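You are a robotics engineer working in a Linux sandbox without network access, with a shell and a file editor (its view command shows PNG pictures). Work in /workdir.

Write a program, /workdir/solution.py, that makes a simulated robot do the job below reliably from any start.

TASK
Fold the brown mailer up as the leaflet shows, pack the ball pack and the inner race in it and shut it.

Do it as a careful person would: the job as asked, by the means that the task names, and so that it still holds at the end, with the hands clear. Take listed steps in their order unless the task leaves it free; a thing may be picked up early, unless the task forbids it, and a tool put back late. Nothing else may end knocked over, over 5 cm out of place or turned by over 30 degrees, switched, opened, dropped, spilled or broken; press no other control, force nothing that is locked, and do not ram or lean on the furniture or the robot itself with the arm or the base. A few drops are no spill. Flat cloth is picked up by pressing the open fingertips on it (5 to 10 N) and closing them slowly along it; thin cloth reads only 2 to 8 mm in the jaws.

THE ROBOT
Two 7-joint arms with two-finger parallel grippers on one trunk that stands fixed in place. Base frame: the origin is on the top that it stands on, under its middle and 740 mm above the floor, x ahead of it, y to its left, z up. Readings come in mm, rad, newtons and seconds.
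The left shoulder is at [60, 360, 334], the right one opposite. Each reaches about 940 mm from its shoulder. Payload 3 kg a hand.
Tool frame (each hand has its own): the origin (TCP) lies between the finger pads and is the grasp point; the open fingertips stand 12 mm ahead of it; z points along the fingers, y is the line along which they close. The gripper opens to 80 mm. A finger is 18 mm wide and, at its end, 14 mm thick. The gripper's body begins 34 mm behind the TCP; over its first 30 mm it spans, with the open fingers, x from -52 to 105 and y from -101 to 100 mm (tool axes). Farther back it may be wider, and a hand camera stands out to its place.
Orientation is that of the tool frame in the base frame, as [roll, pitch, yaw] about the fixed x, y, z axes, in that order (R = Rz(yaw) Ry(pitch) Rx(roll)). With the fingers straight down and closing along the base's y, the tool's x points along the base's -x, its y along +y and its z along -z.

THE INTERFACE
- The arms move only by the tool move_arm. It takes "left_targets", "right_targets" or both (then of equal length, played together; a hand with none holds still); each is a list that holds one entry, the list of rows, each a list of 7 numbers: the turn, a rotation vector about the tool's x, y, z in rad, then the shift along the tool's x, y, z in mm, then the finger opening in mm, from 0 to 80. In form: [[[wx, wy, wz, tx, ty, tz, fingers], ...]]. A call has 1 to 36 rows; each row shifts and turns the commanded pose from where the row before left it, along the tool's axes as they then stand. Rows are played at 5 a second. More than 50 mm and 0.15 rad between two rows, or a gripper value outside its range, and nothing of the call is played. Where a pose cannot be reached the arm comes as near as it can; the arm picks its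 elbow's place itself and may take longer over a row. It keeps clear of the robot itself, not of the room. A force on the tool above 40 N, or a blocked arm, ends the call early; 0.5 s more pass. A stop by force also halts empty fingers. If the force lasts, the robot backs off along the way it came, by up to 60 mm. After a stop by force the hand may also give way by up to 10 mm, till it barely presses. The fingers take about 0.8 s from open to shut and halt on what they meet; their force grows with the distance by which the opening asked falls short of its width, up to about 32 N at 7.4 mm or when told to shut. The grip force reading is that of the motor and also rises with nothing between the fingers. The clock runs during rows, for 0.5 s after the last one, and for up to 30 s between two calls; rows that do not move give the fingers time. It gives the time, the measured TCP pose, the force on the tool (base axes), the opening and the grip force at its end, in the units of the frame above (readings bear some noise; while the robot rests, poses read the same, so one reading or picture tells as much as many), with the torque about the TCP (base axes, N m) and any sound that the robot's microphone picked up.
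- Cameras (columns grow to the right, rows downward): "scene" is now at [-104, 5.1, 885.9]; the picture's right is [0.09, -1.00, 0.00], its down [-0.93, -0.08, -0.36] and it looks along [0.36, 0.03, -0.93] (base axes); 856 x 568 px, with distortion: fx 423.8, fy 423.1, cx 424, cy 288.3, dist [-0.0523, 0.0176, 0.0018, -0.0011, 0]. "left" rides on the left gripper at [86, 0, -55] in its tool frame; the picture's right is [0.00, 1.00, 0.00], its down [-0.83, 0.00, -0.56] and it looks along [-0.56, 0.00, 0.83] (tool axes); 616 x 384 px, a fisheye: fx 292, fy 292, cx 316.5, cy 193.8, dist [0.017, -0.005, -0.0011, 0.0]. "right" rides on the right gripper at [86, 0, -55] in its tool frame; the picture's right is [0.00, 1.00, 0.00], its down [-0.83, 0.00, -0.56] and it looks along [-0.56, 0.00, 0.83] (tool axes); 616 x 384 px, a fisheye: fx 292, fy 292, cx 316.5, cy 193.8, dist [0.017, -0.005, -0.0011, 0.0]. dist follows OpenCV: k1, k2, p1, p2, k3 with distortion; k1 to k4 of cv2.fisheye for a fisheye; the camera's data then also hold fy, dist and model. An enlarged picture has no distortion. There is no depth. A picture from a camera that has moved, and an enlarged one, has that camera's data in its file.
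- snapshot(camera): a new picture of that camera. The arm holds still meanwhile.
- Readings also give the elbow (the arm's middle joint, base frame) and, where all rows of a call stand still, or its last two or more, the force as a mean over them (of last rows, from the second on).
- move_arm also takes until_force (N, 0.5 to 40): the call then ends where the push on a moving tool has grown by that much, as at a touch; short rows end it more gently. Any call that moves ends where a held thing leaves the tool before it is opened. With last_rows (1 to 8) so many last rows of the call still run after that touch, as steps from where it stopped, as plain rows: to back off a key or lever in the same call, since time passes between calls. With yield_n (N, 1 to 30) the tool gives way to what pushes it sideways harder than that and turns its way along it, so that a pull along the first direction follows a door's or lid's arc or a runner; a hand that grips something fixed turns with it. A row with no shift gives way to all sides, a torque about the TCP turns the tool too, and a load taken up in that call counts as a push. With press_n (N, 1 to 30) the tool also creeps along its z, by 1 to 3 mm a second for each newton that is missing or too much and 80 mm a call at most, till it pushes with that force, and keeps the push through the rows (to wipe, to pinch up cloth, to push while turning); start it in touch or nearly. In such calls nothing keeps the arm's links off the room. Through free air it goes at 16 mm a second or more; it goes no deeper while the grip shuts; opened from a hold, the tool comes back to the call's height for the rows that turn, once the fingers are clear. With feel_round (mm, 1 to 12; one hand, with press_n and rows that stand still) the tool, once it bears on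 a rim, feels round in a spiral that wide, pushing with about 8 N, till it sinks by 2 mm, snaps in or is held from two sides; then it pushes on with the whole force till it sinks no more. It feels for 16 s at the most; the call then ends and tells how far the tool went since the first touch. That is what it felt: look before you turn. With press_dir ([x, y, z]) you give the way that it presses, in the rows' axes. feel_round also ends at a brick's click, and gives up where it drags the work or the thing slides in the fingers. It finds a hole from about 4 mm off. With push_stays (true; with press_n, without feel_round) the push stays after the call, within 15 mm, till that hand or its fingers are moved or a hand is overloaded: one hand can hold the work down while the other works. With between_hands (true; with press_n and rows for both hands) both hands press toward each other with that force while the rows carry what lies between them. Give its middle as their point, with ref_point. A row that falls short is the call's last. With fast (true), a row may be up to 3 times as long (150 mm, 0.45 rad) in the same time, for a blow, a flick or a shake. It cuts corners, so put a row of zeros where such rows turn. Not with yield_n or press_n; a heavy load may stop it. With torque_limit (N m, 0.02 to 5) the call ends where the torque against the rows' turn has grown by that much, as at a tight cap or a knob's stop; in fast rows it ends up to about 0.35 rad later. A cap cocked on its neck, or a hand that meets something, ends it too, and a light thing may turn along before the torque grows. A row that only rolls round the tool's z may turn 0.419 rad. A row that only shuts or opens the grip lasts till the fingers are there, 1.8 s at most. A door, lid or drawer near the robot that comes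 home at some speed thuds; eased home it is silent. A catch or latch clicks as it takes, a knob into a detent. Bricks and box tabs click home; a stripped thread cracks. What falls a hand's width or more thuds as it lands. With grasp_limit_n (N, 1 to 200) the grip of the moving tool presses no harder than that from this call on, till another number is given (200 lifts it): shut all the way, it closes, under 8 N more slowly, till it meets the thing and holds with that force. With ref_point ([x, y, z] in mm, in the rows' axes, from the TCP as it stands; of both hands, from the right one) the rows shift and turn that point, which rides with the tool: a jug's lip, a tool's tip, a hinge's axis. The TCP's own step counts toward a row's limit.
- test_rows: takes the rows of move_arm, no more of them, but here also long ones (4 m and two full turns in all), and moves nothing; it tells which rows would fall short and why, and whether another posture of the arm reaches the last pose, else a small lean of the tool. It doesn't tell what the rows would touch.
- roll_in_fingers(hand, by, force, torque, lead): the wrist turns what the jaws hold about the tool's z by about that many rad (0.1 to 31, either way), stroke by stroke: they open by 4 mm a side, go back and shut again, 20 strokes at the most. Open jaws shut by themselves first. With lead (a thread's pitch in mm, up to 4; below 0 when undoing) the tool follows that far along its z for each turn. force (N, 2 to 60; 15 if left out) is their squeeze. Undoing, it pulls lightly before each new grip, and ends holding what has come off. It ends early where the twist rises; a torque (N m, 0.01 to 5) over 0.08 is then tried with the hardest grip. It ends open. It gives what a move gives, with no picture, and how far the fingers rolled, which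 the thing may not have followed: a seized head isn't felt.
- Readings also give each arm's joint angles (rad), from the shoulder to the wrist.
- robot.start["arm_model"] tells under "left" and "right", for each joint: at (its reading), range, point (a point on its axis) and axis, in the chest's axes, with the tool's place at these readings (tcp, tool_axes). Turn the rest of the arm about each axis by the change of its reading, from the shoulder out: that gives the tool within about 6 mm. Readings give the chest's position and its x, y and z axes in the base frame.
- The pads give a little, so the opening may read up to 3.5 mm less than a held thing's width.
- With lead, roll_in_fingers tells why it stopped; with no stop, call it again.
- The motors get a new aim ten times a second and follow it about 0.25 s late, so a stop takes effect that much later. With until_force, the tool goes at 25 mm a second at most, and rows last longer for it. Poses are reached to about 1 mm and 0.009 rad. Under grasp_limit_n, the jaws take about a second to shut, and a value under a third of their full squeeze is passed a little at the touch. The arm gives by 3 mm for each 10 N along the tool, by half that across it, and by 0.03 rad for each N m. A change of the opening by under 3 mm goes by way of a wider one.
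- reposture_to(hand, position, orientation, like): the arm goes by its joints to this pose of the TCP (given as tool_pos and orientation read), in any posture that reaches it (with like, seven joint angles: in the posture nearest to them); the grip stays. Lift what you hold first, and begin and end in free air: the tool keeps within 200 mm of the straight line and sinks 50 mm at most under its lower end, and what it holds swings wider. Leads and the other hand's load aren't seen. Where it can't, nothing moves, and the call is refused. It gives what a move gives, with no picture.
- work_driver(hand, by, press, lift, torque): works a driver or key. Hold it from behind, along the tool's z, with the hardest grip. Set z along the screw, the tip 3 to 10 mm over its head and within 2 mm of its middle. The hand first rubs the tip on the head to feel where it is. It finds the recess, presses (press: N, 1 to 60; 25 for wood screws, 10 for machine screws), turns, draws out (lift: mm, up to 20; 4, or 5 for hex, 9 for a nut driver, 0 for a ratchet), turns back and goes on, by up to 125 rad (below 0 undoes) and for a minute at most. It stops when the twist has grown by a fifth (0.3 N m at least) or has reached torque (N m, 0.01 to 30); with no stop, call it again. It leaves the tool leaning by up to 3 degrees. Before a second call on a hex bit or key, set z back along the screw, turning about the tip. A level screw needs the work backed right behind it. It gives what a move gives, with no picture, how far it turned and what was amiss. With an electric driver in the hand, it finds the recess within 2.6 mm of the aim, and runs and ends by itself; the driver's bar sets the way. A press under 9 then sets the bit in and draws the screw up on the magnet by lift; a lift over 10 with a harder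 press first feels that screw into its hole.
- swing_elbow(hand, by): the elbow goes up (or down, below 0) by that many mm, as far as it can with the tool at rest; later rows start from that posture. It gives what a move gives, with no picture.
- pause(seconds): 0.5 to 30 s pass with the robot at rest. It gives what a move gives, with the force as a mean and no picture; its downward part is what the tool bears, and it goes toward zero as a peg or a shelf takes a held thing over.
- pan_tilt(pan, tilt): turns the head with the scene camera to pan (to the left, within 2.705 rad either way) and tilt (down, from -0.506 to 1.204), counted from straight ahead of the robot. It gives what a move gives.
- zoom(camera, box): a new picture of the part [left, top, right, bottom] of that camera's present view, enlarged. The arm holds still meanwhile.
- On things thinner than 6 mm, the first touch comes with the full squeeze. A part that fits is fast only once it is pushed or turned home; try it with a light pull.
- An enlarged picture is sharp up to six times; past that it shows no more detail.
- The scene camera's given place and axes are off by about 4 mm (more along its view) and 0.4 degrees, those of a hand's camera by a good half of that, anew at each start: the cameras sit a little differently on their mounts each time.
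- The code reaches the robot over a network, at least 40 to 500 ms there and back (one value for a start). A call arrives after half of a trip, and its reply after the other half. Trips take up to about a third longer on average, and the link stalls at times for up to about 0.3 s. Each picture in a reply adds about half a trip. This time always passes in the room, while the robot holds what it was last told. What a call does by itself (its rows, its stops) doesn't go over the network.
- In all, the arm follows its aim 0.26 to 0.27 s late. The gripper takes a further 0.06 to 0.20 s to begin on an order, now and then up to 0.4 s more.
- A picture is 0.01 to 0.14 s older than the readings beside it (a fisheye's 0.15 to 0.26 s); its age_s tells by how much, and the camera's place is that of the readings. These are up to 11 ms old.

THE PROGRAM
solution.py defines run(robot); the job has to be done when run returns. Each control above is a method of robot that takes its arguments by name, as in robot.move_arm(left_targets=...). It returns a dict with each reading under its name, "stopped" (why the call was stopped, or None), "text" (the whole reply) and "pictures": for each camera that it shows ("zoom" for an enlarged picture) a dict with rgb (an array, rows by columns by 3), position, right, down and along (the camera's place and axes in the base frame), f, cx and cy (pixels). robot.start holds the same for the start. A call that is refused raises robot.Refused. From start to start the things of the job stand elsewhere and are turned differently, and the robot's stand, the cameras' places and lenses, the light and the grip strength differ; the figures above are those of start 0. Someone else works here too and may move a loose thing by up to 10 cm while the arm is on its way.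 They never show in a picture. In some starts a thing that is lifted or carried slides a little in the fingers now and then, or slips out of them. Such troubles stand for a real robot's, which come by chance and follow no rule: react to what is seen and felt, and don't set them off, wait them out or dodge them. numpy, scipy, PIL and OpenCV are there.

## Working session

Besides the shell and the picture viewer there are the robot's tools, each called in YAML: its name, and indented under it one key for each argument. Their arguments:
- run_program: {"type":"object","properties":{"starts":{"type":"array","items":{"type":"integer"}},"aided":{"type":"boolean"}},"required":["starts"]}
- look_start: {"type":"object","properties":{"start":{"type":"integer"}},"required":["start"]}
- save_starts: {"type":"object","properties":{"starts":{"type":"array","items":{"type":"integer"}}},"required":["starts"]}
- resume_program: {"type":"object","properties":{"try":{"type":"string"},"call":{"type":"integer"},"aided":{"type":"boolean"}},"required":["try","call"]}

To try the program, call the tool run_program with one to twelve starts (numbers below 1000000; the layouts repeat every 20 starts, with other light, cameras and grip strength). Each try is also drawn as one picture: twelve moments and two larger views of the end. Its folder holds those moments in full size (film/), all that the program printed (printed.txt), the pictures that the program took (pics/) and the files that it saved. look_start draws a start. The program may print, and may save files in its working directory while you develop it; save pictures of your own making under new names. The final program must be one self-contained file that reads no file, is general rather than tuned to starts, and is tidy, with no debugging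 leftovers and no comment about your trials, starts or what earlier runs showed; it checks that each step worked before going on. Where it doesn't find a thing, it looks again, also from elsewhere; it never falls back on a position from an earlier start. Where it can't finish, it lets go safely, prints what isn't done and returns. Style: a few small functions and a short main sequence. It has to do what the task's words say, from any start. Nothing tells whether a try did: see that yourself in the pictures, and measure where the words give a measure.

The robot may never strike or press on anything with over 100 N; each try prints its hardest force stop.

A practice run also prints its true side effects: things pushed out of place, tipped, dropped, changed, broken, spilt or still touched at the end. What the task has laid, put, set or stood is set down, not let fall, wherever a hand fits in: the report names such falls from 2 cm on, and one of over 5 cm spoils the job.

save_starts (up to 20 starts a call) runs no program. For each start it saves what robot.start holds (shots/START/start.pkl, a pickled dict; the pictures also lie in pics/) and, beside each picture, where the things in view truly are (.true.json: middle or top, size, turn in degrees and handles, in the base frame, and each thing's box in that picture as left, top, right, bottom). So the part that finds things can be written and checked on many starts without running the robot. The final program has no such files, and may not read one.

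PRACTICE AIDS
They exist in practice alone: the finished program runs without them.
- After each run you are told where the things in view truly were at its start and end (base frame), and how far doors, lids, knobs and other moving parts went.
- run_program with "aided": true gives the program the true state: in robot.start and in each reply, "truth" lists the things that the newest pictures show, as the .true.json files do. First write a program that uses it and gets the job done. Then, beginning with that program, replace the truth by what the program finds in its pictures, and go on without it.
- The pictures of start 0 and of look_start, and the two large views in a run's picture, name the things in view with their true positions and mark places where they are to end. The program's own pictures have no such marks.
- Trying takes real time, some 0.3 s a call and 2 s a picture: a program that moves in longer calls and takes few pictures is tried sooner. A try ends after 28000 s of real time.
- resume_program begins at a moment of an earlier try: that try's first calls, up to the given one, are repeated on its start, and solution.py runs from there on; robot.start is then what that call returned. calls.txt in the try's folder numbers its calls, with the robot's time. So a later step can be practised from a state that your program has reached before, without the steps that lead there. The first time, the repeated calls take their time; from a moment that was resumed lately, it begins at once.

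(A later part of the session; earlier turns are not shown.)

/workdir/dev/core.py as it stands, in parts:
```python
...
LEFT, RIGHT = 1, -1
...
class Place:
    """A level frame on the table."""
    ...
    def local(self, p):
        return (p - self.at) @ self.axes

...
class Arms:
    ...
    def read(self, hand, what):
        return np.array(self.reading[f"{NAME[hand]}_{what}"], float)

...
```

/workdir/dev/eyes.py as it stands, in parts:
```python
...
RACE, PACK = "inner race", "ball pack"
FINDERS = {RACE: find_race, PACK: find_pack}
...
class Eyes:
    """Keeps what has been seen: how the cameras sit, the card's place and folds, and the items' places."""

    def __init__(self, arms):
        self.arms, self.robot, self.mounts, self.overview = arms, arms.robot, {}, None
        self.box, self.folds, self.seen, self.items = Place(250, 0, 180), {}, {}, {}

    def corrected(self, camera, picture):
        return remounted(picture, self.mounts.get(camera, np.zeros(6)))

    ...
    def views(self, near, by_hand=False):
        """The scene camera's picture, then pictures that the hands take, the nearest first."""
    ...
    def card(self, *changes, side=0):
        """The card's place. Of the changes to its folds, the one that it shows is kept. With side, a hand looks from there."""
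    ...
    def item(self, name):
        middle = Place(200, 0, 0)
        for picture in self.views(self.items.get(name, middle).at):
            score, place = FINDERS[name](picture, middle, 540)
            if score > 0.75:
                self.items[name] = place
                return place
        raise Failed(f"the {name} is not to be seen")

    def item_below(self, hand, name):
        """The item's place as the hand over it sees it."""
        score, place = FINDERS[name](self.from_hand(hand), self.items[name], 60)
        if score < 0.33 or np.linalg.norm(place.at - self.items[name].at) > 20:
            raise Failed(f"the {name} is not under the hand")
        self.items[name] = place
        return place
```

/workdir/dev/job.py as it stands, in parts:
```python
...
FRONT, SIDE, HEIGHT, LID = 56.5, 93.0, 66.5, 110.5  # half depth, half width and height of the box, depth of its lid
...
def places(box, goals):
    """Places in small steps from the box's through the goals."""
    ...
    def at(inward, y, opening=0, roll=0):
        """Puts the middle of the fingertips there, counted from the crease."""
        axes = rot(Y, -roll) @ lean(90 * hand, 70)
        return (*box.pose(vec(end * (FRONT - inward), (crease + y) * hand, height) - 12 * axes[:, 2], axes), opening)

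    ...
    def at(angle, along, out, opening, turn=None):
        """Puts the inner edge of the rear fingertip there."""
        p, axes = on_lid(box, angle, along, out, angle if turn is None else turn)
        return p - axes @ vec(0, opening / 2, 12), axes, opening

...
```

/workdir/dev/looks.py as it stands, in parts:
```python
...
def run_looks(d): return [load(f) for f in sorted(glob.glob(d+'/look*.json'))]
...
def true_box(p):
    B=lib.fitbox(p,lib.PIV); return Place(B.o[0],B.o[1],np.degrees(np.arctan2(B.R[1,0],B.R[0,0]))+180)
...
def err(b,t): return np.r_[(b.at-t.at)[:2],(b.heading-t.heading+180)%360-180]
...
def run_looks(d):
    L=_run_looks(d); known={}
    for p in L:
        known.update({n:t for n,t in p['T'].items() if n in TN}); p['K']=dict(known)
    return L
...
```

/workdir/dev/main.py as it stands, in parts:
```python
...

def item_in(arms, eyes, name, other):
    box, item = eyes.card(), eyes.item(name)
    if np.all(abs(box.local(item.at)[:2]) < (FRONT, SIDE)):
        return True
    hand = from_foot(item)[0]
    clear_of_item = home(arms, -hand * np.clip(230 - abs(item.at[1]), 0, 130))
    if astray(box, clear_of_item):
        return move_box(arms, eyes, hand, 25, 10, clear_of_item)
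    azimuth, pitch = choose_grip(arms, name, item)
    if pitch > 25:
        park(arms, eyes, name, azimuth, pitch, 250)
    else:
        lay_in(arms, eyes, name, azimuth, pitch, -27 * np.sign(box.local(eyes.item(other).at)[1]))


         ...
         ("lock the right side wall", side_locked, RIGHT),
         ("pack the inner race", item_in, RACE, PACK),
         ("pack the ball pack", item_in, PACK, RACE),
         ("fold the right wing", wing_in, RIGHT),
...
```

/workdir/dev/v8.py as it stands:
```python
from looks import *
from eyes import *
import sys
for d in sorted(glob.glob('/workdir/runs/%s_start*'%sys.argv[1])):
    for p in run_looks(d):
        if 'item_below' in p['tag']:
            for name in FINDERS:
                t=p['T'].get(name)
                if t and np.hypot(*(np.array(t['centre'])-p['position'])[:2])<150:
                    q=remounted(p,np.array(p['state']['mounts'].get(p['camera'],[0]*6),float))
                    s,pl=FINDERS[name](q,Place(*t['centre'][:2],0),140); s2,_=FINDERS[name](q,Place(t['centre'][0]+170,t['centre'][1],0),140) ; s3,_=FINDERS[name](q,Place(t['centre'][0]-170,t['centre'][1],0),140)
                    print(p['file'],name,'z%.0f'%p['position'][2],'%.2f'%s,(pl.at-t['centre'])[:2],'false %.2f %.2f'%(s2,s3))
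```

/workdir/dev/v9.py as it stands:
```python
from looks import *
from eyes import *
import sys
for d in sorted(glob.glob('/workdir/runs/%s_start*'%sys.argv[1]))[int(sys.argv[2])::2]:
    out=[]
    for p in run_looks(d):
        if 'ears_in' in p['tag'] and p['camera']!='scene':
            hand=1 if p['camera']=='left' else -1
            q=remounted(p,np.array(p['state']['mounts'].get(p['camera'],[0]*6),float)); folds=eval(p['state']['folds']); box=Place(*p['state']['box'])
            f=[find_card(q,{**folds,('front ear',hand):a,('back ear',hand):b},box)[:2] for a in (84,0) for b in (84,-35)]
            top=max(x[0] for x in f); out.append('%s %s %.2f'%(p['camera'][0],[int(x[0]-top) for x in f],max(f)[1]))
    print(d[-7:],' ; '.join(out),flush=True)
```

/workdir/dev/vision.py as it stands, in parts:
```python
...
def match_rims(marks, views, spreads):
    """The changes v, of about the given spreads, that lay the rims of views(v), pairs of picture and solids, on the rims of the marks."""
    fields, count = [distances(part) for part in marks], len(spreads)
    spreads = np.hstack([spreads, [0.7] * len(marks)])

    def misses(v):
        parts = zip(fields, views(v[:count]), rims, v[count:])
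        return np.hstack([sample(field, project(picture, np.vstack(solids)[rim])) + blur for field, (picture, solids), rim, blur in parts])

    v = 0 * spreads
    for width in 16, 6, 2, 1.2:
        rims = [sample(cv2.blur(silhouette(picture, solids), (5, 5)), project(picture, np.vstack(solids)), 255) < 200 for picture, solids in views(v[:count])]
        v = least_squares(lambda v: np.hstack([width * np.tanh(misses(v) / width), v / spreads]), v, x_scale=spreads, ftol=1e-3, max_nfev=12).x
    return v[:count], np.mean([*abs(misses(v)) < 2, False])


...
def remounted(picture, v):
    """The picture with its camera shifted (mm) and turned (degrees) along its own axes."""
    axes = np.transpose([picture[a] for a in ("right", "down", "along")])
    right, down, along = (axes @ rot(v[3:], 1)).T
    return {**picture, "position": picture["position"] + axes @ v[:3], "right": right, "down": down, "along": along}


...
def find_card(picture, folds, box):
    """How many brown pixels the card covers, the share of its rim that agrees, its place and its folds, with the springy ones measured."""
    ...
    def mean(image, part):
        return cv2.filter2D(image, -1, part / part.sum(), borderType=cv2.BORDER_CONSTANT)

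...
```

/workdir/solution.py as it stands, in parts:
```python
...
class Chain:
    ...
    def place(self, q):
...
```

```bash
cd /workdir/dev; python - <<'E'
def sub(f,a,b):
    s=open(f).read(); assert s.count(a)==1,(f,a,s.count(a)); open(f,'w').write(s.replace(a,b))
sub('vision.py','''    return v[:count], np.mean([*abs(misses(v)) < 2, False])
''','''    agrees = abs(misses(v)) < 2
    return v[:count], agrees.sum() / max(agrees.size, 1)
''')
E
export OMP_NUM_THREADS=1; (python v8.py 060 2>&1 | head -15) & (python v8.py 059 2>&1 | sort -k5 -n | head -12); wait
```

```text
060_start65/look008 inner race z199 0.96 [-2. -2.] false 0.30 0.00
060_start65/look009 inner race z143 0.85 [-2.  -0.5] false -0.00 0.00
060_start65/look012 ball pack z198 0.92 [ 2.4 -1.7] false 0.00 0.00
060_start65/look013 ball pack z144 0.88 [ 2.3 -1. ] false 0.00 0.00
060_start65/look039 inner race z188 1.24 [-2. -2.] false 0.24 0.05
060_start65/look040 inner race z133 0.99 [-2. -2.] false 0.01 0.03
060_start65/look045 inner race z172 1.13 [-3.5 -2. ] false 0.19 0.04
060_start65/look046 inner race z117 0.85 [-3.5 -2. ] false 0.12 0.03
060_start65/look054 ball pack z188 0.92 [ 2.6 -2. ] false 0.00 0.00
060_start65/look055 ball pack z134 0.88 [ 2.2 -1.1] false 0.00 0.00
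060_start65/look060 ball pack z172 0.77 [ 2.2 -1.4] false 0.00 0.00
060_start65/look061 ball pack z117 0.77 [ 1.6 -1.1] false 0.00 0.00
060_start74/look008 inner race z173 1.44 [-0.5  1. ] false 0.17 0.04
060_start74/look009 inner race z118 1.05 [-0.5  1. ] false 0.01 0.02
060_start74/look035 inner race z174 1.41 [1. 1.] false 0.14 0.04
059_start62/look009 inner race z143 0.57 [-0.5  1. ] false 0.04 0.02
059_start66/look029 inner race z144 0.58 [-2.   2.5] false -0.00 0.01
059_start67/look009 inner race z118 0.62 [-0.5 -0.5] false 0.07 0.05
059_start62/look008 inner race z199 0.77 [-0.5  1. ] false 0.03 0.05
059_start67/look034 inner race z118 0.80 [-0.5 -0.5] false 0.25 0.01
059_start67/look045 ball pack z119 0.81 [-3.3 -0.4] false 0.00 0.00
059_start71/look029 inner race z143 0.81 [1. 1.] false -0.00 0.01
059_start69/look042 ball pack z147 0.83 [-0.8 -1.1] false 0.00 0.00
059_start65/look009 inner race z144 0.84 [-2.  -0.5] false -0.00 0.01
059_start66/look040 ball pack z133 0.85 [-0.5 -2.1] false 0.00 0.00
059_start66/look044 ball pack z134 0.85 [-1.  -1.7] false 0.00 0.00
059_start67/look044 ball pack z174 0.85 [-3.  -0.6] false 0.00 0.00
```

```bash
cd /workdir/dev; export OMP_NUM_THREADS=1; python v8.py 060 2>&1 | grep start74 | tail -9; (python v9.py 059 0) & (python v9.py 059 1); wait
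```

```text
060_start74/look054 inner race z117 0.79 [-2.  -0.5] false 0.14 0.01
060_start74/look057 inner race z174 1.29 [-2.  -0.5] false 0.23 0.04
060_start74/look058 inner race z119 0.80 [-2.  -0.5] false 0.15 0.02
060_start74/look061 inner race z171 1.23 [-2.  -0.5] false 0.20 0.05
060_start74/look062 inner race z118 0.77 [-0.5  1. ] false 0.15 0.01
060_start74/look065 inner race z174 1.24 [-2.  -0.5] false 0.27 0.05
060_start74/look066 inner race z118 0.77 [-2.  -0.5] false 0.14 0.01
060_start74/look069 inner race z174 1.28 [-2.  -0.5] false 0.25 0.05
060_start74/look070 inner race z119 0.78 [-2.  1.] false 0.16 0.02
start60 l [-1928, -1536, -1808, 0] 0.96 ; l [0, -994, -1125, -2127] 0.97 ; r [-1951, -1182, -752, 0] 0.97 ; r [0, -1072, -1159, -2150] 0.96
start61 l [-1595, -1579, -48, 0] 0.75 ; l [0, -1072, -1143, -2158] 0.96 ; r [-1991, -1199, -783, 0] 0.98 ; r [0, -982, -1144, -2119] 0.93
start63 l [-3360, -1569, -1777, 0] 0.95 ; l [0, -1018, -1118, -2139] 0.94 ; r [-1965, -1206, -750, 0] 0.98 ; r [0, -974, -1176, -2145] 0.95
start62 l [-3496, -1543, -1963, 0] 0.96 ; l [0, -984, -1106, -2096] 0.96 ; r [-2004, -1204, -806, 0] 0.98 ; r [0, -1111, -1194, -2209] 0.95
start66 l [-1831, -1451, -386, 0] 0.95 ; l [0, -1014, -1146, -2082] 0.96 ; r [-1950, -1161, -785, 0] 0.97 ; r [0, -1061, -1157, -2154] 0.96
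start65 l [-1609, -1707, 0, -132] 0.79 ; l [0, -883, -1226, -2090] 0.94 ; r [-1969, -1204, -769, 0] 0.97 ; r [0, -850, -1185, -2048] 0.95
start69 l [-3227, -1434, -1792, 0] 0.95 ; l [0, -1113, -1078, -2071] 0.96 ; r [-1910, -1176, -725, 0] 0.96 ; r [0, -1051, -1186, -2167] 0.95
start67 l [-3445, -1560, -1874, 0] 0.96 ; l [0, -1006, -1111, -2123] 0.95 ; r [-1969, -1197, -763, 0] 0.98 ; r [0, -1066, -1184, -2195] 0.96
start77 l [-1688, -1538, -153, 0] 0.77 ; l [0, -1092, -1189, -2216] 0.97 ; r [-1992, -1209, -776, 0] 0.96 ; r [0, -1063, -1189, -2175] 0.96
start71 l [-1823, -3239, -1828, 0] 0.94 ; l [0, -1231, -1130, -2146] 0.93 ; r [-1946, -1174, -736, 0] 0.98 ; r [0, -1016, -1116, -2137] 0.92
```

```bash
cd /workdir/dev; export OMP_NUM_THREADS=1; cat > v12.py <<'E'
from looks import *
from eyes import *
import vision,vision_v8,sys
new=vision.balanced; old=vision_v8.balanced
for d in sorted(glob.glob('/workdir/runs/059_start*'))[int(sys.argv[1])::2]:
    L=run_looks(d); E={0:[],1:[]}; I={0:[],1:[]}
    for p,nx in zip(L,L[1:]):
        if p['camera']!='scene' or not p['state'].get('mounts'): continue
        q=remounted(p,np.array(p['state']['mounts']['scene'],float))
        for k,b in enumerate((old,new)):
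            vision.balanced=b
            if '/card' in p['tag']:
                try: tb=true_box(p)
                except Exception: continue
                _,sh,box,seen=find_card(q,eval(nx['state']['folds']),Place(*p['state']['box'])); E[k].append([*abs(err(box,tb)),sh])
            elif '/item' in p['tag']:
                for name in FINDERS:
                    t=p['T'].get(name)
                    if t:
                        s,pl=FINDERS[name](q,Place(200,0,0),540); e=np.hypot(*(pl.at-t['centre'])[:2]); I[k].append((e<15 and s>0.75, e>=15 and s>0.75))
    print(d[-7:],*['%s max %s minshare %.2f items %s'%(n,np.max(E[k],0)[:3],np.min(E[k],0)[3],np.sum(I[k],0)) for k,n in enumerate(('old','new'))],flush=True)
E
(python v12.py 0) & (python v12.py 1); wait
```

```text
start61 old max [2.2 1.4 0.6] minshare 0.88 items [6 3] new max [2.2 1.4 0.6] minshare 0.88 items [6 3]
start60 old max [1.2 1.7 0.5] minshare 0.86 items [5 3] new max [1.2 1.7 0.5] minshare 0.87 items [5 3]
start63 old max [2.3 1.7 0.5] minshare 0.88 items [12  0] new max [2.3 1.6 0.5] minshare 0.87 items [12  0]
start62 old max [1.2 1.3 0.5] minshare 0.89 items [13  0] new max [1.1 1.2 0.5] minshare 0.90 items [13  0]
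start66 old max [1.7 1.2 0.4] minshare 0.87 items [11  0] new max [1.8 1.2 0.4] minshare 0.87 items [11  0]
start65 old max [1.9 1.5 0.5] minshare 0.84 items [13  0] new max [1.8 1.5 0.5] minshare 0.84 items [13  0]
start69 old max [0.8 1.5 0.5] minshare 0.85 items [11  0] new max [0.8 1.5 0.5] minshare 0.85 items [11  0]
start67 old max [2.5 1.4 0.6] minshare 0.87 items [12  0] new max [2.5 1.4 0.6] minshare 0.87 items [12  0]
start77 old max [2.  2.2 0.4] minshare 0.88 items [12  0] new max [2.1 2.2 0.4] minshare 0.88 items [12  0]
start71 old max [2.3 1.6 0.6] minshare 0.84 items [10  0] new max [2.3 1.6 0.6] minshare 0.85 items [11  0]
```

```bash
cd /workdir/dev; export OMP_NUM_THREADS=1; cat > v13.py <<'E'
from looks import *
from eyes import *
import sys
for d in sorted(glob.glob('/workdir/runs/%s_start*'%sys.argv[1]))[int(sys.argv[2])::2]:
    L=run_looks(d); out=[]
    for p in L:
        if p['camera']!='scene' or not p['state'].get('mounts') or 'item_in/item' not in p['tag']: continue
        q=remounted(p,np.array(p['state']['mounts']['scene'],float))
        for name in FINDERS:
            t=p['T'].get(name)
            if t and abs(t['centre'][1])<130:
                s,pl=FINDERS[name](q,Place(200,0,0),540); out.append('%s %s %.2f %s'%(p['file'][-3:],name[-4:],s,(pl.at-t['centre'])[:2].round()))
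    print(d[-7:],' ; '.join(out),flush=True)
E
(python v13.py 059 0) & (python v13.py 059 1); wait
```

```text
start61 035 race 0.57 [ 4. -1.] ; 038 race 0.58 [ 4. -1.] ; 043 race 0.57 [ 4. -1.] ; 047 race 0.58 [ 4. -1.] ; 047 pack 0.77 [ 6. -4.]
start60 036 race 0.57 [ 2. -2.] ; 039 race 0.58 [ 2. -2.] ; 044 race 0.56 [ 2. -2.] ; 048 race 0.55 [ 2. -1.] ; 048 pack 0.50 [ 3. -3.]
start63 038 race 0.58 [4. 0.] ; 041 race 0.58 [4. 0.] ; 045 race 0.58 [4. 0.] ; 045 pack 0.73 [16.  1.]
start62 038 race 0.58 [2. 1.] ; 041 race 0.59 [2. 1.] ; 045 race 0.61 [2. 0.] ; 045 pack 0.78 [8. 1.]
start65 039 race 0.60 [ 2. -1.] ; 042 race 0.60 [ 2. -1.] ; 046 race 0.61 [ 2. -1.] ; 046 pack 0.77 [ 3. -4.]
start66 035 race 0.60 [2. 0.] ; 038 race 0.60 [2. 0.] ; 042 race 0.60 [2. 0.] ; 046 race 0.59 [2. 0.] ; 046 pack 0.75 [1. 1.]
start67 036 race 0.64 [4. 0.] ; 039 race 0.61 [4. 0.] ; 043 race 0.61 [4. 0.] ; 047 race 0.61 [4. 0.] ; 047 pack 0.77 [3. 1.]
start69 036 race 0.58 [ 2. -1.] ; 040 race 0.60 [2. 0.] ; 044 race 0.56 [3. 0.] ; 048 race 0.56 [3. 1.] ; 048 pack 0.74 [1. 1.]
start71 035 race 0.57 [4. 0.] ; 039 race 0.57 [4. 0.] ; 043 race 0.57 [4. 0.] ; 043 pack 0.77 [ 6. -2.]
start77 035 race 0.64 [ 2. -2.] ; 038 race 0.64 [ 2. -2.] ; 042 race 0.64 [ 2. -2.] ; 046 race 0.65 [ 2. -2.] ; 046 pack 0.77 [ 6. -5.]
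```

```bash
cd /workdir/dev; export OMP_NUM_THREADS=1; python - <<'E'
def sub(f,a,b):
    s=open(f).read(); assert s.count(a)==1,(f,a,s.count(a)); open(f,'w').write(s.replace(a,b))
sub('main.py','''def item_in(arms, eyes, name, other):
    box, item = eyes.card(), eyes.item(name)
    if np.all(abs(box.local(item.at)[:2]) < (FRONT, SIDE)):
        return True
''','''def item_in(arms, eyes, name):
    box, item = eyes.card(), eyes.item(name)
    x, y, _ = box.local(item.at)
    if abs(x) < FRONT and abs(y) < SIDE:
        eyes.free_side = RIGHT if y > 0 else LEFT
        return True
''')
sub('main.py','''-27 * np.sign(box.local(eyes.item(other).at)[1]))''','''27 * eyes.free_side)''')
sub('main.py','item_in, RACE, PACK)','item_in, RACE)')
sub('main.py','item_in, PACK, RACE)','item_in, PACK)')
sub('eyes.py','''        self.box, self.folds, self.seen, self.items = Place(250, 0, 180), {}, {}, {}
''','''        self.box, self.folds, self.seen = Place(250, 0, 180), {}, {}
        self.items, self.free_side = {}, RIGHT
''')
sub('eyes.py','''the card's place and folds, and the items' places."""''','''the card's place and folds, the items' places and which half of the box is free."""''')
E
cat > v14.py <<'E'
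from looks import *
from eyes import *
import sys
for d in sorted(glob.glob('/workdir/runs/%s_start*'%sys.argv[1]))[int(sys.argv[2])::2]:
    for p in run_looks(d):
        if not p['state'].get('mounts') or '/item/' not in p['tag']+'/': continue
        q=remounted(p,np.array(p['state']['mounts'].get(p['camera'],[0]*6),float))
        for name in FINDERS:
            t=p['T'].get(name)
            s,pl=FINDERS[name](q,Place(200,0,0),540)
            if s>0.6 and (not t or np.hypot(*(pl.at-t['centre'])[:2])>12): print(p['file'],p['camera'],p['tag'][:22],name,'%.2f'%s,pl.at[:2],t and np.array(t['centre']),flush=True)
E
(python v14.py 059 0) & (python v14.py 059 1); wait
```

```text
059_start61/look007 scene item_aside/item/views/ ball pack 0.81 [252.6 411.8] [263. 397.  10.]
059_start60/look007 scene item_aside/item/views/ ball pack 0.88 [233.7 397.1] [259. 381.  10.]
059_start61/look010 scene item_aside/item/views/ ball pack 0.81 [252.6 411.8] [263. 397.  10.]
059_start60/look010 scene item_aside/item/views/ ball pack 0.88 [233.7 397. ] [259. 381.  10.]
059_start61/look011 scene item_aside/item/views/ ball pack 0.81 [252.6 411.8] [263. 397.  10.]
059_start60/look011 scene item_aside/item/views/ ball pack 0.88 [233.7 397. ] [259. 381.  10.]
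059_start61/look031 scene item_in/item/views/sce ball pack 0.70 [249.9 401.9] [263. 397.  10.]
059_start60/look032 scene item_in/item/views/sce ball pack 0.67 [234.3 396.5] [259. 381.  10.]
059_start61/look035 scene item_in/item/views/sce ball pack 0.65 [249.8 401.9] [263. 397.  10.]
059_start60/look036 scene item_in/item/views/sce ball pack 0.67 [234.3 396.1] [259. 381.  10.]
059_start61/look038 scene item_in/item/views/sce ball pack 0.65 [249.7 401.9] [263. 397.  10.]
059_start60/look039 scene item_in/item/views/sce ball pack 0.70 [235.7 394.3] [259. 381.  10.]
059_start63/look045 scene item_in/item/views/sce ball pack 0.73 [339.6  28.1] [324.  27.  13.]
```

```bash
cd /workdir/dev; python - <<'E'
def sub(f,a,b):
    s=open(f).read(); assert s.count(a)==1,(f,a,s.count(a)); open(f,'w').write(s.replace(a,b))
sub('eyes.py','''        self.items, self.free_side = {}, RIGHT
''','''        self.items, self.missed, self.free_side = {}, False, RIGHT
''')
sub('eyes.py','''        middle = Place(200, 0, 0)
        for picture in self.views(self.items.get(name, middle).at):
''','''        """An item's place. After a hand has missed it, the hands look for it."""
        middle, by_hand, self.missed = Place(200, 0, 0), self.missed, False
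        for picture in self.views(self.items.get(name, middle).at, by_hand):
''')
sub('eyes.py','''        if score < 0.33 or np.linalg.norm(place.at - self.items[name].at) > 20:
            raise''','''        self.missed = score < 0.33 or np.linalg.norm(place.at - self.items[name].at) > 20
        if self.missed:
            raise''')
E
cat build.py; python build.py spy; python -m pyflakes ../solution.py 2>/dev/null | head
```

```text
"""build.py [spy [extra.py]] : writes ../solution.py"""
import re,sys
parts=[re.sub(r'^from \w+ import \*\n+','',open(f'/workdir/dev/{n}.py').read(),flags=re.M) for n in ('core','vision','eyes','job','main')]
text='\n\n'.join(parts)
if len(sys.argv)>1:
    text+='\n\nimport sys; sys.path.insert(0,"/workdir/dev")\nimport spy\n'
    for extra in sys.argv[2:]: text+=open(extra).read()+'\n'
    text+='run=spy.wrap(globals())\n'
open('/workdir/solution.py','w').write(text); print(len(text.split('\n')),'lines')
1153 lines
```

run_program:
  starts: [65,64,68,72,78,79]
  aided: true

```text
start 65: the program ran to its end; ended at 819 s after 362 calls; force stops 4, the hardest at 40 N; side effects: none; picture: runs/061_start65/film.png
truly, at the start (base frame, mm): brown mailer middle [198.0, -24.0, 2.0], turned 118.0 degrees; ball pack middle [225.0, 319.0, 10.0], turned 93.0 degrees; brown mailer inside top [195.0, -26.0, 3.0], turned 118.0 degrees; inner race middle [224.0, -289.0, 10.0], turned 145.0 degrees; brown mailer front wall middle [276.0, 18.0, 2.0], turned to 0.0 degrees (shut 90.0, open 0.0); brown mailer right front ear middle [221.0, 119.0, 2.0], turned to -0.0 degrees (shut 90.0, open 0.0); brown mailer left front ear middle [330.0, -84.0, 2.0], turned to -0.0 degrees (shut 90.0, open 0.0)
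truly, at the end (base frame, mm): brown mailer middle [274.0, 28.0, 2.0], turned 25.0 degrees; ball pack middle [256.0, 7.0, 13.0], turned -156.0 degrees; brown mailer inside top [273.0, 32.0, 3.0], turned 25.0 degrees; inner race middle [305.0, 30.0, 13.0], turned -121.0 degrees
truly, parts that move: brown mailer front wall turns from 90 (shut) to 0 (open) degrees: 0 at the start, 0 to 109.1 on the way, 89.2 at the end; brown mailer right front ear turns from 90 (shut) to 0 (open) degrees: -0 at the start, -0 to 155.8 on the way, 89.5 at the end; brown mailer left front ear turns from 90 (shut) to 0 (open) degrees: -0 at the start, -0 to 159 on the way, 89.5 at the end; brown mailer left inner wall turns from 90 (shut) to 0 (open) degrees: 0 at the start, 0 to 110.6 on the way, 98.6 at the end; brown mailer left wall top turns from 90 (shut) to 0 (open) degrees: 0 at the start, 0 to 97.9 on the way, 80.7 at the end; brown mailer left outer wall turns from 90 (shut) to 0 (open) degrees: -0 at the start, -0 to 90.4 on the way, 89.6 at the end; brown mailer left back ear turns from 90 (shut) to 0 (open) degrees: 0 at the start, -72.7 to 157.9 on the way, 89.5 at the end; brown mailer left lid wing turns from 90 (shut) to 0 (open) degrees: 0 at the start, 0 to 172 on the way, 94.7 at the end
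The mailer is folded, packed and shut.

start 64: the program ran to its end; ended at 873 s after 358 calls; force stops 0; side effects: none; picture: runs/061_start64/film.png
truly, at the start (base frame, mm): brown mailer middle [226.0, -12.0, 2.0], turned 105.0 degrees; ball pack middle [299.0, 316.0, 10.0], turned -109.0 degrees; brown mailer inside top [222.0, -13.0, 3.0], turned 105.0 degrees; inner race middle [210.0, -295.0, 10.0], turned 20.0 degrees; brown mailer right front ear middle [280.0, 122.0, 2.0], turned to -0.0 degrees (shut 90.0, open 0.0); brown mailer left front ear middle [341.0, -100.0, 2.0], turned to -0.0 degrees (shut 90.0, open 0.0); brown mailer left inner wall middle [278.0, -202.0, 2.0], turned to 0.0 degrees (shut 90.0, open 0.0); brown mailer front wall middle [311.0, 12.0, 2.0], turned to 0.0 degrees (shut 90.0, open 0.0); brown mailer left wall top middle [268.0, -168.0, 2.0], turned to 0.0 degrees (shut 90.0, open 0.0); brown mailer right wall top middle [183.0, 144.0, 2.0], turned to 0.0 degrees (shut 90.0, open 0.0); brown mailer left outer wall middle [259.0, -133.0, 2.0], turned to -0.0 degrees (shut 90.0, open 0.0); brown mailer right outer wall middle [193.0, 110.0, 2.0], turned to -0.0 degrees (shut 90.0, open 0.0); brown mailer right inner wall middle [174.0, 178.0, 2.0], turned to 0.0 degrees (shut 90.0, open 0.0)
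truly, at the end (base frame, mm): brown mailer middle [278.0, 22.0, 2.0], turned 26.0 degrees; ball pack middle [259.0, -1.0, 13.0], turned 25.0 degrees; brown mailer inside top [276.0, 26.0, 3.0], turned 26.0 degrees
truly, parts that move: brown mailer right front ear turns from 90 (shut) to 0 (open) degrees: -0 at the start, -0 to 153.1 on the way, 89.5 at the end; brown mailer left front ear turns from 90 (shut) to 0 (open) degrees: -0 at the start, -0 to 156.4 on the way, 89.5 at the end; brown mailer left inner wall turns from 90 (shut) to 0 (open) degrees: 0 at the start, -0.1 to 98.6 on the way, 96.2 at the end; brown mailer front wall turns from 90 (shut) to 0 (open) degrees: 0 at the start, 0 to 107.8 on the way, 89.2 at the end; brown mailer left wall top turns from 90 (shut) to 0 (open) degrees: 0 at the start, -0.1 to 98.1 on the way, 83.2 at the end; brown mailer right wall top turns from 90 (shut) to 0 (open) degrees: 0 at the start, -0.5 to 98.5 on the way, 81.2 at the end; brown mailer left outer wall turns from 90 (shut) to 0 (open) degrees: -0 at the start, -0 to 90.4 on the way, 89.6 at the end; brown mailer right outer wall turns from 90 (shut) to 0 (open) degrees: -0 at the start, -0.5 to 90.4 on the way, 89.6 at the end
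The mailer is folded, packed and shut.

start 68: the program ran to its end; ended at 813 s after 351 calls; force stops 0; side effects: none; picture: runs/061_start68/film.png
truly, at the start (base frame, mm): brown mailer middle [188.0, 30.0, 2.0], turned 62.0 degrees; ball pack middle [277.0, 322.0, 10.0], turned 111.0 degrees; brown mailer inside top [184.0, 32.0, 3.0], turned 62.0 degrees; inner race middle [209.0, -305.0, 10.0], turned -118.0 degrees; brown mailer right inner wall middle [280.0, 204.0, 2.0], turned to 0.0 degrees (shut 90.0, open 0.0); brown mailer right wall top middle [264.0, 173.0, 2.0], turned to 0.0 degrees (shut 90.0, open 0.0); brown mailer right front ear middle [319.0, 91.0, 2.0], turned to -0.0 degrees (shut 90.0, open 0.0)
truly, at the end (base frame, mm): brown mailer middle [307.0, 26.0, 2.0], turned 26.0 degrees; ball pack middle [289.0, 0.0, 13.0], turned -154.0 degrees; brown mailer inside top [305.0, 29.0, 3.0], turned 26.0 degrees
truly, parts that move: brown mailer right inner wall turns from 90 (shut) to 0 (open) degrees: 0 at the start, 0 to 99.8 on the way, 96.2 at the end; brown mailer right wall top turns from 90 (shut) to 0 (open) degrees: 0 at the start, -0.5 to 98 on the way, 83.1 at the end; brown mailer right front ear turns from 90 (shut) to 0 (open) degrees: -0 at the start, -0 to 155.9 on the way, 89.5 at the end; brown mailer left front ear turns from 90 (shut) to 0 (open) degrees: -0 at the start, -0 to 154.8 on the way, 89.5 at the end; brown mailer front wall turns from 90 (shut) to 0 (open) degrees: 0 at the start, 0 to 109.2 on the way, 89.2 at the end; brown mailer left outer wall turns from 90 (shut) to 0 (open) degrees: -0 at the start, -0 to 90.4 on the way, 89.6 at the end; brown mailer left wall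 top turns from 90 (shut) to 0 (open) degrees: 0 at the start, -0.2 to 97.8 on the way, 83 at the end; brown mailer left inner wall turns from 90 (shut) to 0 (open) degrees: 0 at the start, 0 to 97.8 on the way, 96.3 at the end
The mailer is folded, packed and shut.

start 72: the program ran to its end; ended at 845 s after 368 calls; force stops 0; side effects: none; picture: runs/061_start72/film.png
truly, at the start (base frame, mm): brown mailer middle [259.0, 31.0, 2.0], turned 110.0 degrees; ball pack middle [259.0, 460.0, 10.0], turned 168.0 degrees; brown mailer inside top [255.0, 30.0, 3.0], turned 110.0 degrees; inner race middle [346.0, -238.0, 10.0], turned -148.0 degrees; brown mailer left front ear middle [380.0, -48.0, 2.0], turned to -0.0 degrees (shut 90.0, open 0.0); brown mailer front wall middle [342.0, 61.0, 2.0], turned to 0.0 degrees (shut 90.0, open 0.0); brown mailer left inner wall middle [325.0, -154.0, 2.0], turned to 0.0 degrees (shut 90.0, open 0.0); brown mailer left wall top middle [313.0, -121.0, 2.0], turned to 0.0 degrees (shut 90.0, open 0.0); brown mailer left outer wall middle [301.0, -87.0, 2.0], turned to -0.0 degrees (shut 90.0, open 0.0); brown mailer right front ear middle [303.0, 169.0, 2.0], turned to -0.0 degrees (shut 90.0, open 0.0)
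truly, at the end (base frame, mm): brown mailer middle [304.0, 31.0, 2.0], turned 26.0 degrees; ball pack middle [284.0, 7.0, 13.0], turned -64.0 degrees; brown mailer inside top [303.0, 34.0, 3.0], turned 26.0 degrees
truly, parts that move: brown mailer left front ear turns from 90 (shut) to 0 (open) degrees: -0 at the start, -0 to 154.3 on the way, 89.5 at the end; brown mailer front wall turns from 90 (shut) to 0 (open) degrees: 0 at the start, 0 to 107.6 on the way, 89.2 at the end; brown mailer left inner wall turns from 90 (shut) to 0 (open) degrees: 0 at the start, 0 to 108.7 on the way, 96.6 at the end; brown mailer left wall top turns from 90 (shut) to 0 (open) degrees: 0 at the start, -0.2 to 98.1 on the way, 82.7 at the end; brown mailer left outer wall turns from 90 (shut) to 0 (open) degrees: -0 at the start, -0 to 90.4 on the way, 89.6 at the end; brown mailer right front ear turns from 90 (shut) to 0 (open) degrees: -0 at the start, -0 to 158.5 on the way, 89.5 at the end; brown mailer left back ear turns from 90 (shut) to 0 (open) degrees: 0 at the start, -68.6 to 156.8 on the way, 89.5 at the end; brown mailer left lid wing turns from 90 (shut) to 0 (open) degrees: 0 at the start, 0 to 169.7 on the way, 94.2 at the end
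The mailer is folded, packed and shut.

start 78: the program ran to its end; ended at 844 s after 363 calls; force stops 0; side effects: none; picture: runs/061_start78/film.png
truly, at the start (base frame, mm): brown mailer middle [253.0, -36.0, 2.0], turned 63.0 degrees; ball pack middle [246.0, 388.0, 10.0], turned -156.0 degrees; brown mailer inside top [250.0, -35.0, 3.0], turned 63.0 degrees; inner race middle [314.0, -338.0, 10.0], turned -6.0 degrees; brown mailer front wall middle [332.0, -77.0, 2.0], turned to 0.0 degrees (shut 90.0, open 0.0); brown mailer left front ear middle [279.0, -179.0, 2.0], turned to -0.0 degrees (shut 90.0, open 0.0); brown mailer right inner wall middle [343.0, 139.0, 2.0], turned to 0.0 degrees (shut 90.0, open 0.0); brown mailer right front ear middle [384.0, 26.0, 2.0], turned to -0.0 degrees (shut 90.0, open 0.0); brown mailer right wall top middle [327.0, 108.0, 2.0], turned to 0.0 degrees (shut 90.0, open 0.0); brown mailer right outer wall middle [311.0, 76.0, 2.0], turned to -0.0 degrees (shut 90.0, open 0.0); brown mailer left outer wall middle [196.0, -149.0, 2.0], turned to -0.0 degrees (shut 90.0, open 0.0); brown mailer left wall top middle [180.0, -181.0, 2.0], turned to 0.0 degrees (shut 90.0, open 0.0)
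truly, at the end (base frame, mm): brown mailer middle [308.0, 27.0, 2.0], turned 24.0 degrees; ball pack middle [289.0, 2.0, 13.0], turned 24.0 degrees; brown mailer inside top [307.0, 30.0, 3.0], turned 24.0 degrees; inner race middle [339.0, 24.0, 13.0], turned 101.0 degrees
truly, parts that move: brown mailer front wall turns from 90 (shut) to 0 (open) degrees: 0 at the start, 0 to 107.4 on the way, 89.2 at the end; brown mailer left front ear turns from 90 (shut) to 0 (open) degrees: -0 at the start, -0 to 155.2 on the way, 89.5 at the end; brown mailer right inner wall turns from 90 (shut) to 0 (open) degrees: 0 at the start, 0 to 111 on the way, 97.7 at the end; brown mailer right front ear turns from 90 (shut) to 0 (open) degrees: -0 at the start, -0 to 156.2 on the way, 89.5 at the end; brown mailer right wall top turns from 90 (shut) to 0 (open) degrees: 0 at the start, -0.5 to 98.3 on the way, 81.6 at the end; brown mailer right outer wall turns from 90 (shut) to 0 (open) degrees: -0 at the start, -0.4 to 90.4 on the way, 89.6 at the end; brown mailer left outer wall turns from 90 (shut) to 0 (open) degrees: -0 at the start, -0.1 to 90.4 on the way, 89.6 at the end; brown mailer left wall top turns from 90 (shut) to 0 (open) degrees: 0 at the start, -0.1 to 98.5 on the way, 82.2 at the end
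pack the inner race: the inner race is not under the hand
The mailer is folded, packed and shut.

start 79: the program ran to its end; ended at 913 s after 394 calls; force stops 1, the hardest at 40 N; side effects: none; picture: runs/061_start79/film.png
truly, at the start (base frame, mm): brown mailer middle [217.0, 11.0, 2.0], turned 114.0 degrees; ball pack middle [342.0, 243.0, 10.0], turned 98.0 degrees; brown mailer inside top [213.0, 9.0, 3.0], turned 114.0 degrees; inner race middle [302.0, -336.0, 10.0], turned 26.0 degrees; brown mailer front wall middle [298.0, 47.0, 2.0], turned to 0.0 degrees (shut 90.0, open 0.0); brown mailer right front ear middle [249.0, 152.0, 2.0], turned to -0.0 degrees (shut 90.0, open 0.0); brown mailer left front ear middle [344.0, -58.0, 2.0], turned to -0.0 degrees (shut 90.0, open 0.0); brown mailer right outer wall middle [165.0, 125.0, 2.0], turned to -0.0 degrees (shut 90.0, open 0.0)
truly, at the end (base frame, mm): brown mailer middle [306.0, 26.0, 2.0], turned 25.0 degrees; ball pack middle [293.0, -11.0, 13.0], turned -162.0 degrees; brown mailer inside top [305.0, 30.0, 3.0], turned 25.0 degrees; inner race middle [338.0, 29.0, 13.0], turned 131.0 degrees
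truly, parts that move: brown mailer front wall turns from 90 (shut) to 0 (open) degrees: 0 at the start, 0 to 109.4 on the way, 89.2 at the end; brown mailer right front ear turns from 90 (shut) to 0 (open) degrees: -0 at the start, -0 to 154.2 on the way, 89.5 at the end; brown mailer left front ear turns from 90 (shut) to 0 (open) degrees: -0 at the start, -0 to 156.4 on the way, 89.5 at the end; brown mailer right outer wall turns from 90 (shut) to 0 (open) degrees: -0 at the start, -0.5 to 90.4 on the way, 89.6 at the end; brown mailer left inner wall turns from 90 (shut) to 0 (open) degrees: 0 at the start, 0 to 109.7 on the way, 97.5 at the end; brown mailer left wall top turns from 90 (shut) to 0 (open) degrees: 0 at the start, -0.2 to 98.4 on the way, 81.8 at the end; brown mailer left outer wall turns from 90 (shut) to 0 (open) degrees: -0 at the start, -0 to 90.4 on the way, 89.6 at the end; brown mailer left back ear turns from 90 (shut) to 0 (open) degrees: 0 at the start, -140 to 0.1 on the way, -81.6 at the end
pack the ball pack: the ball pack is not under the hand
The mailer is folded, packed and shut.
```

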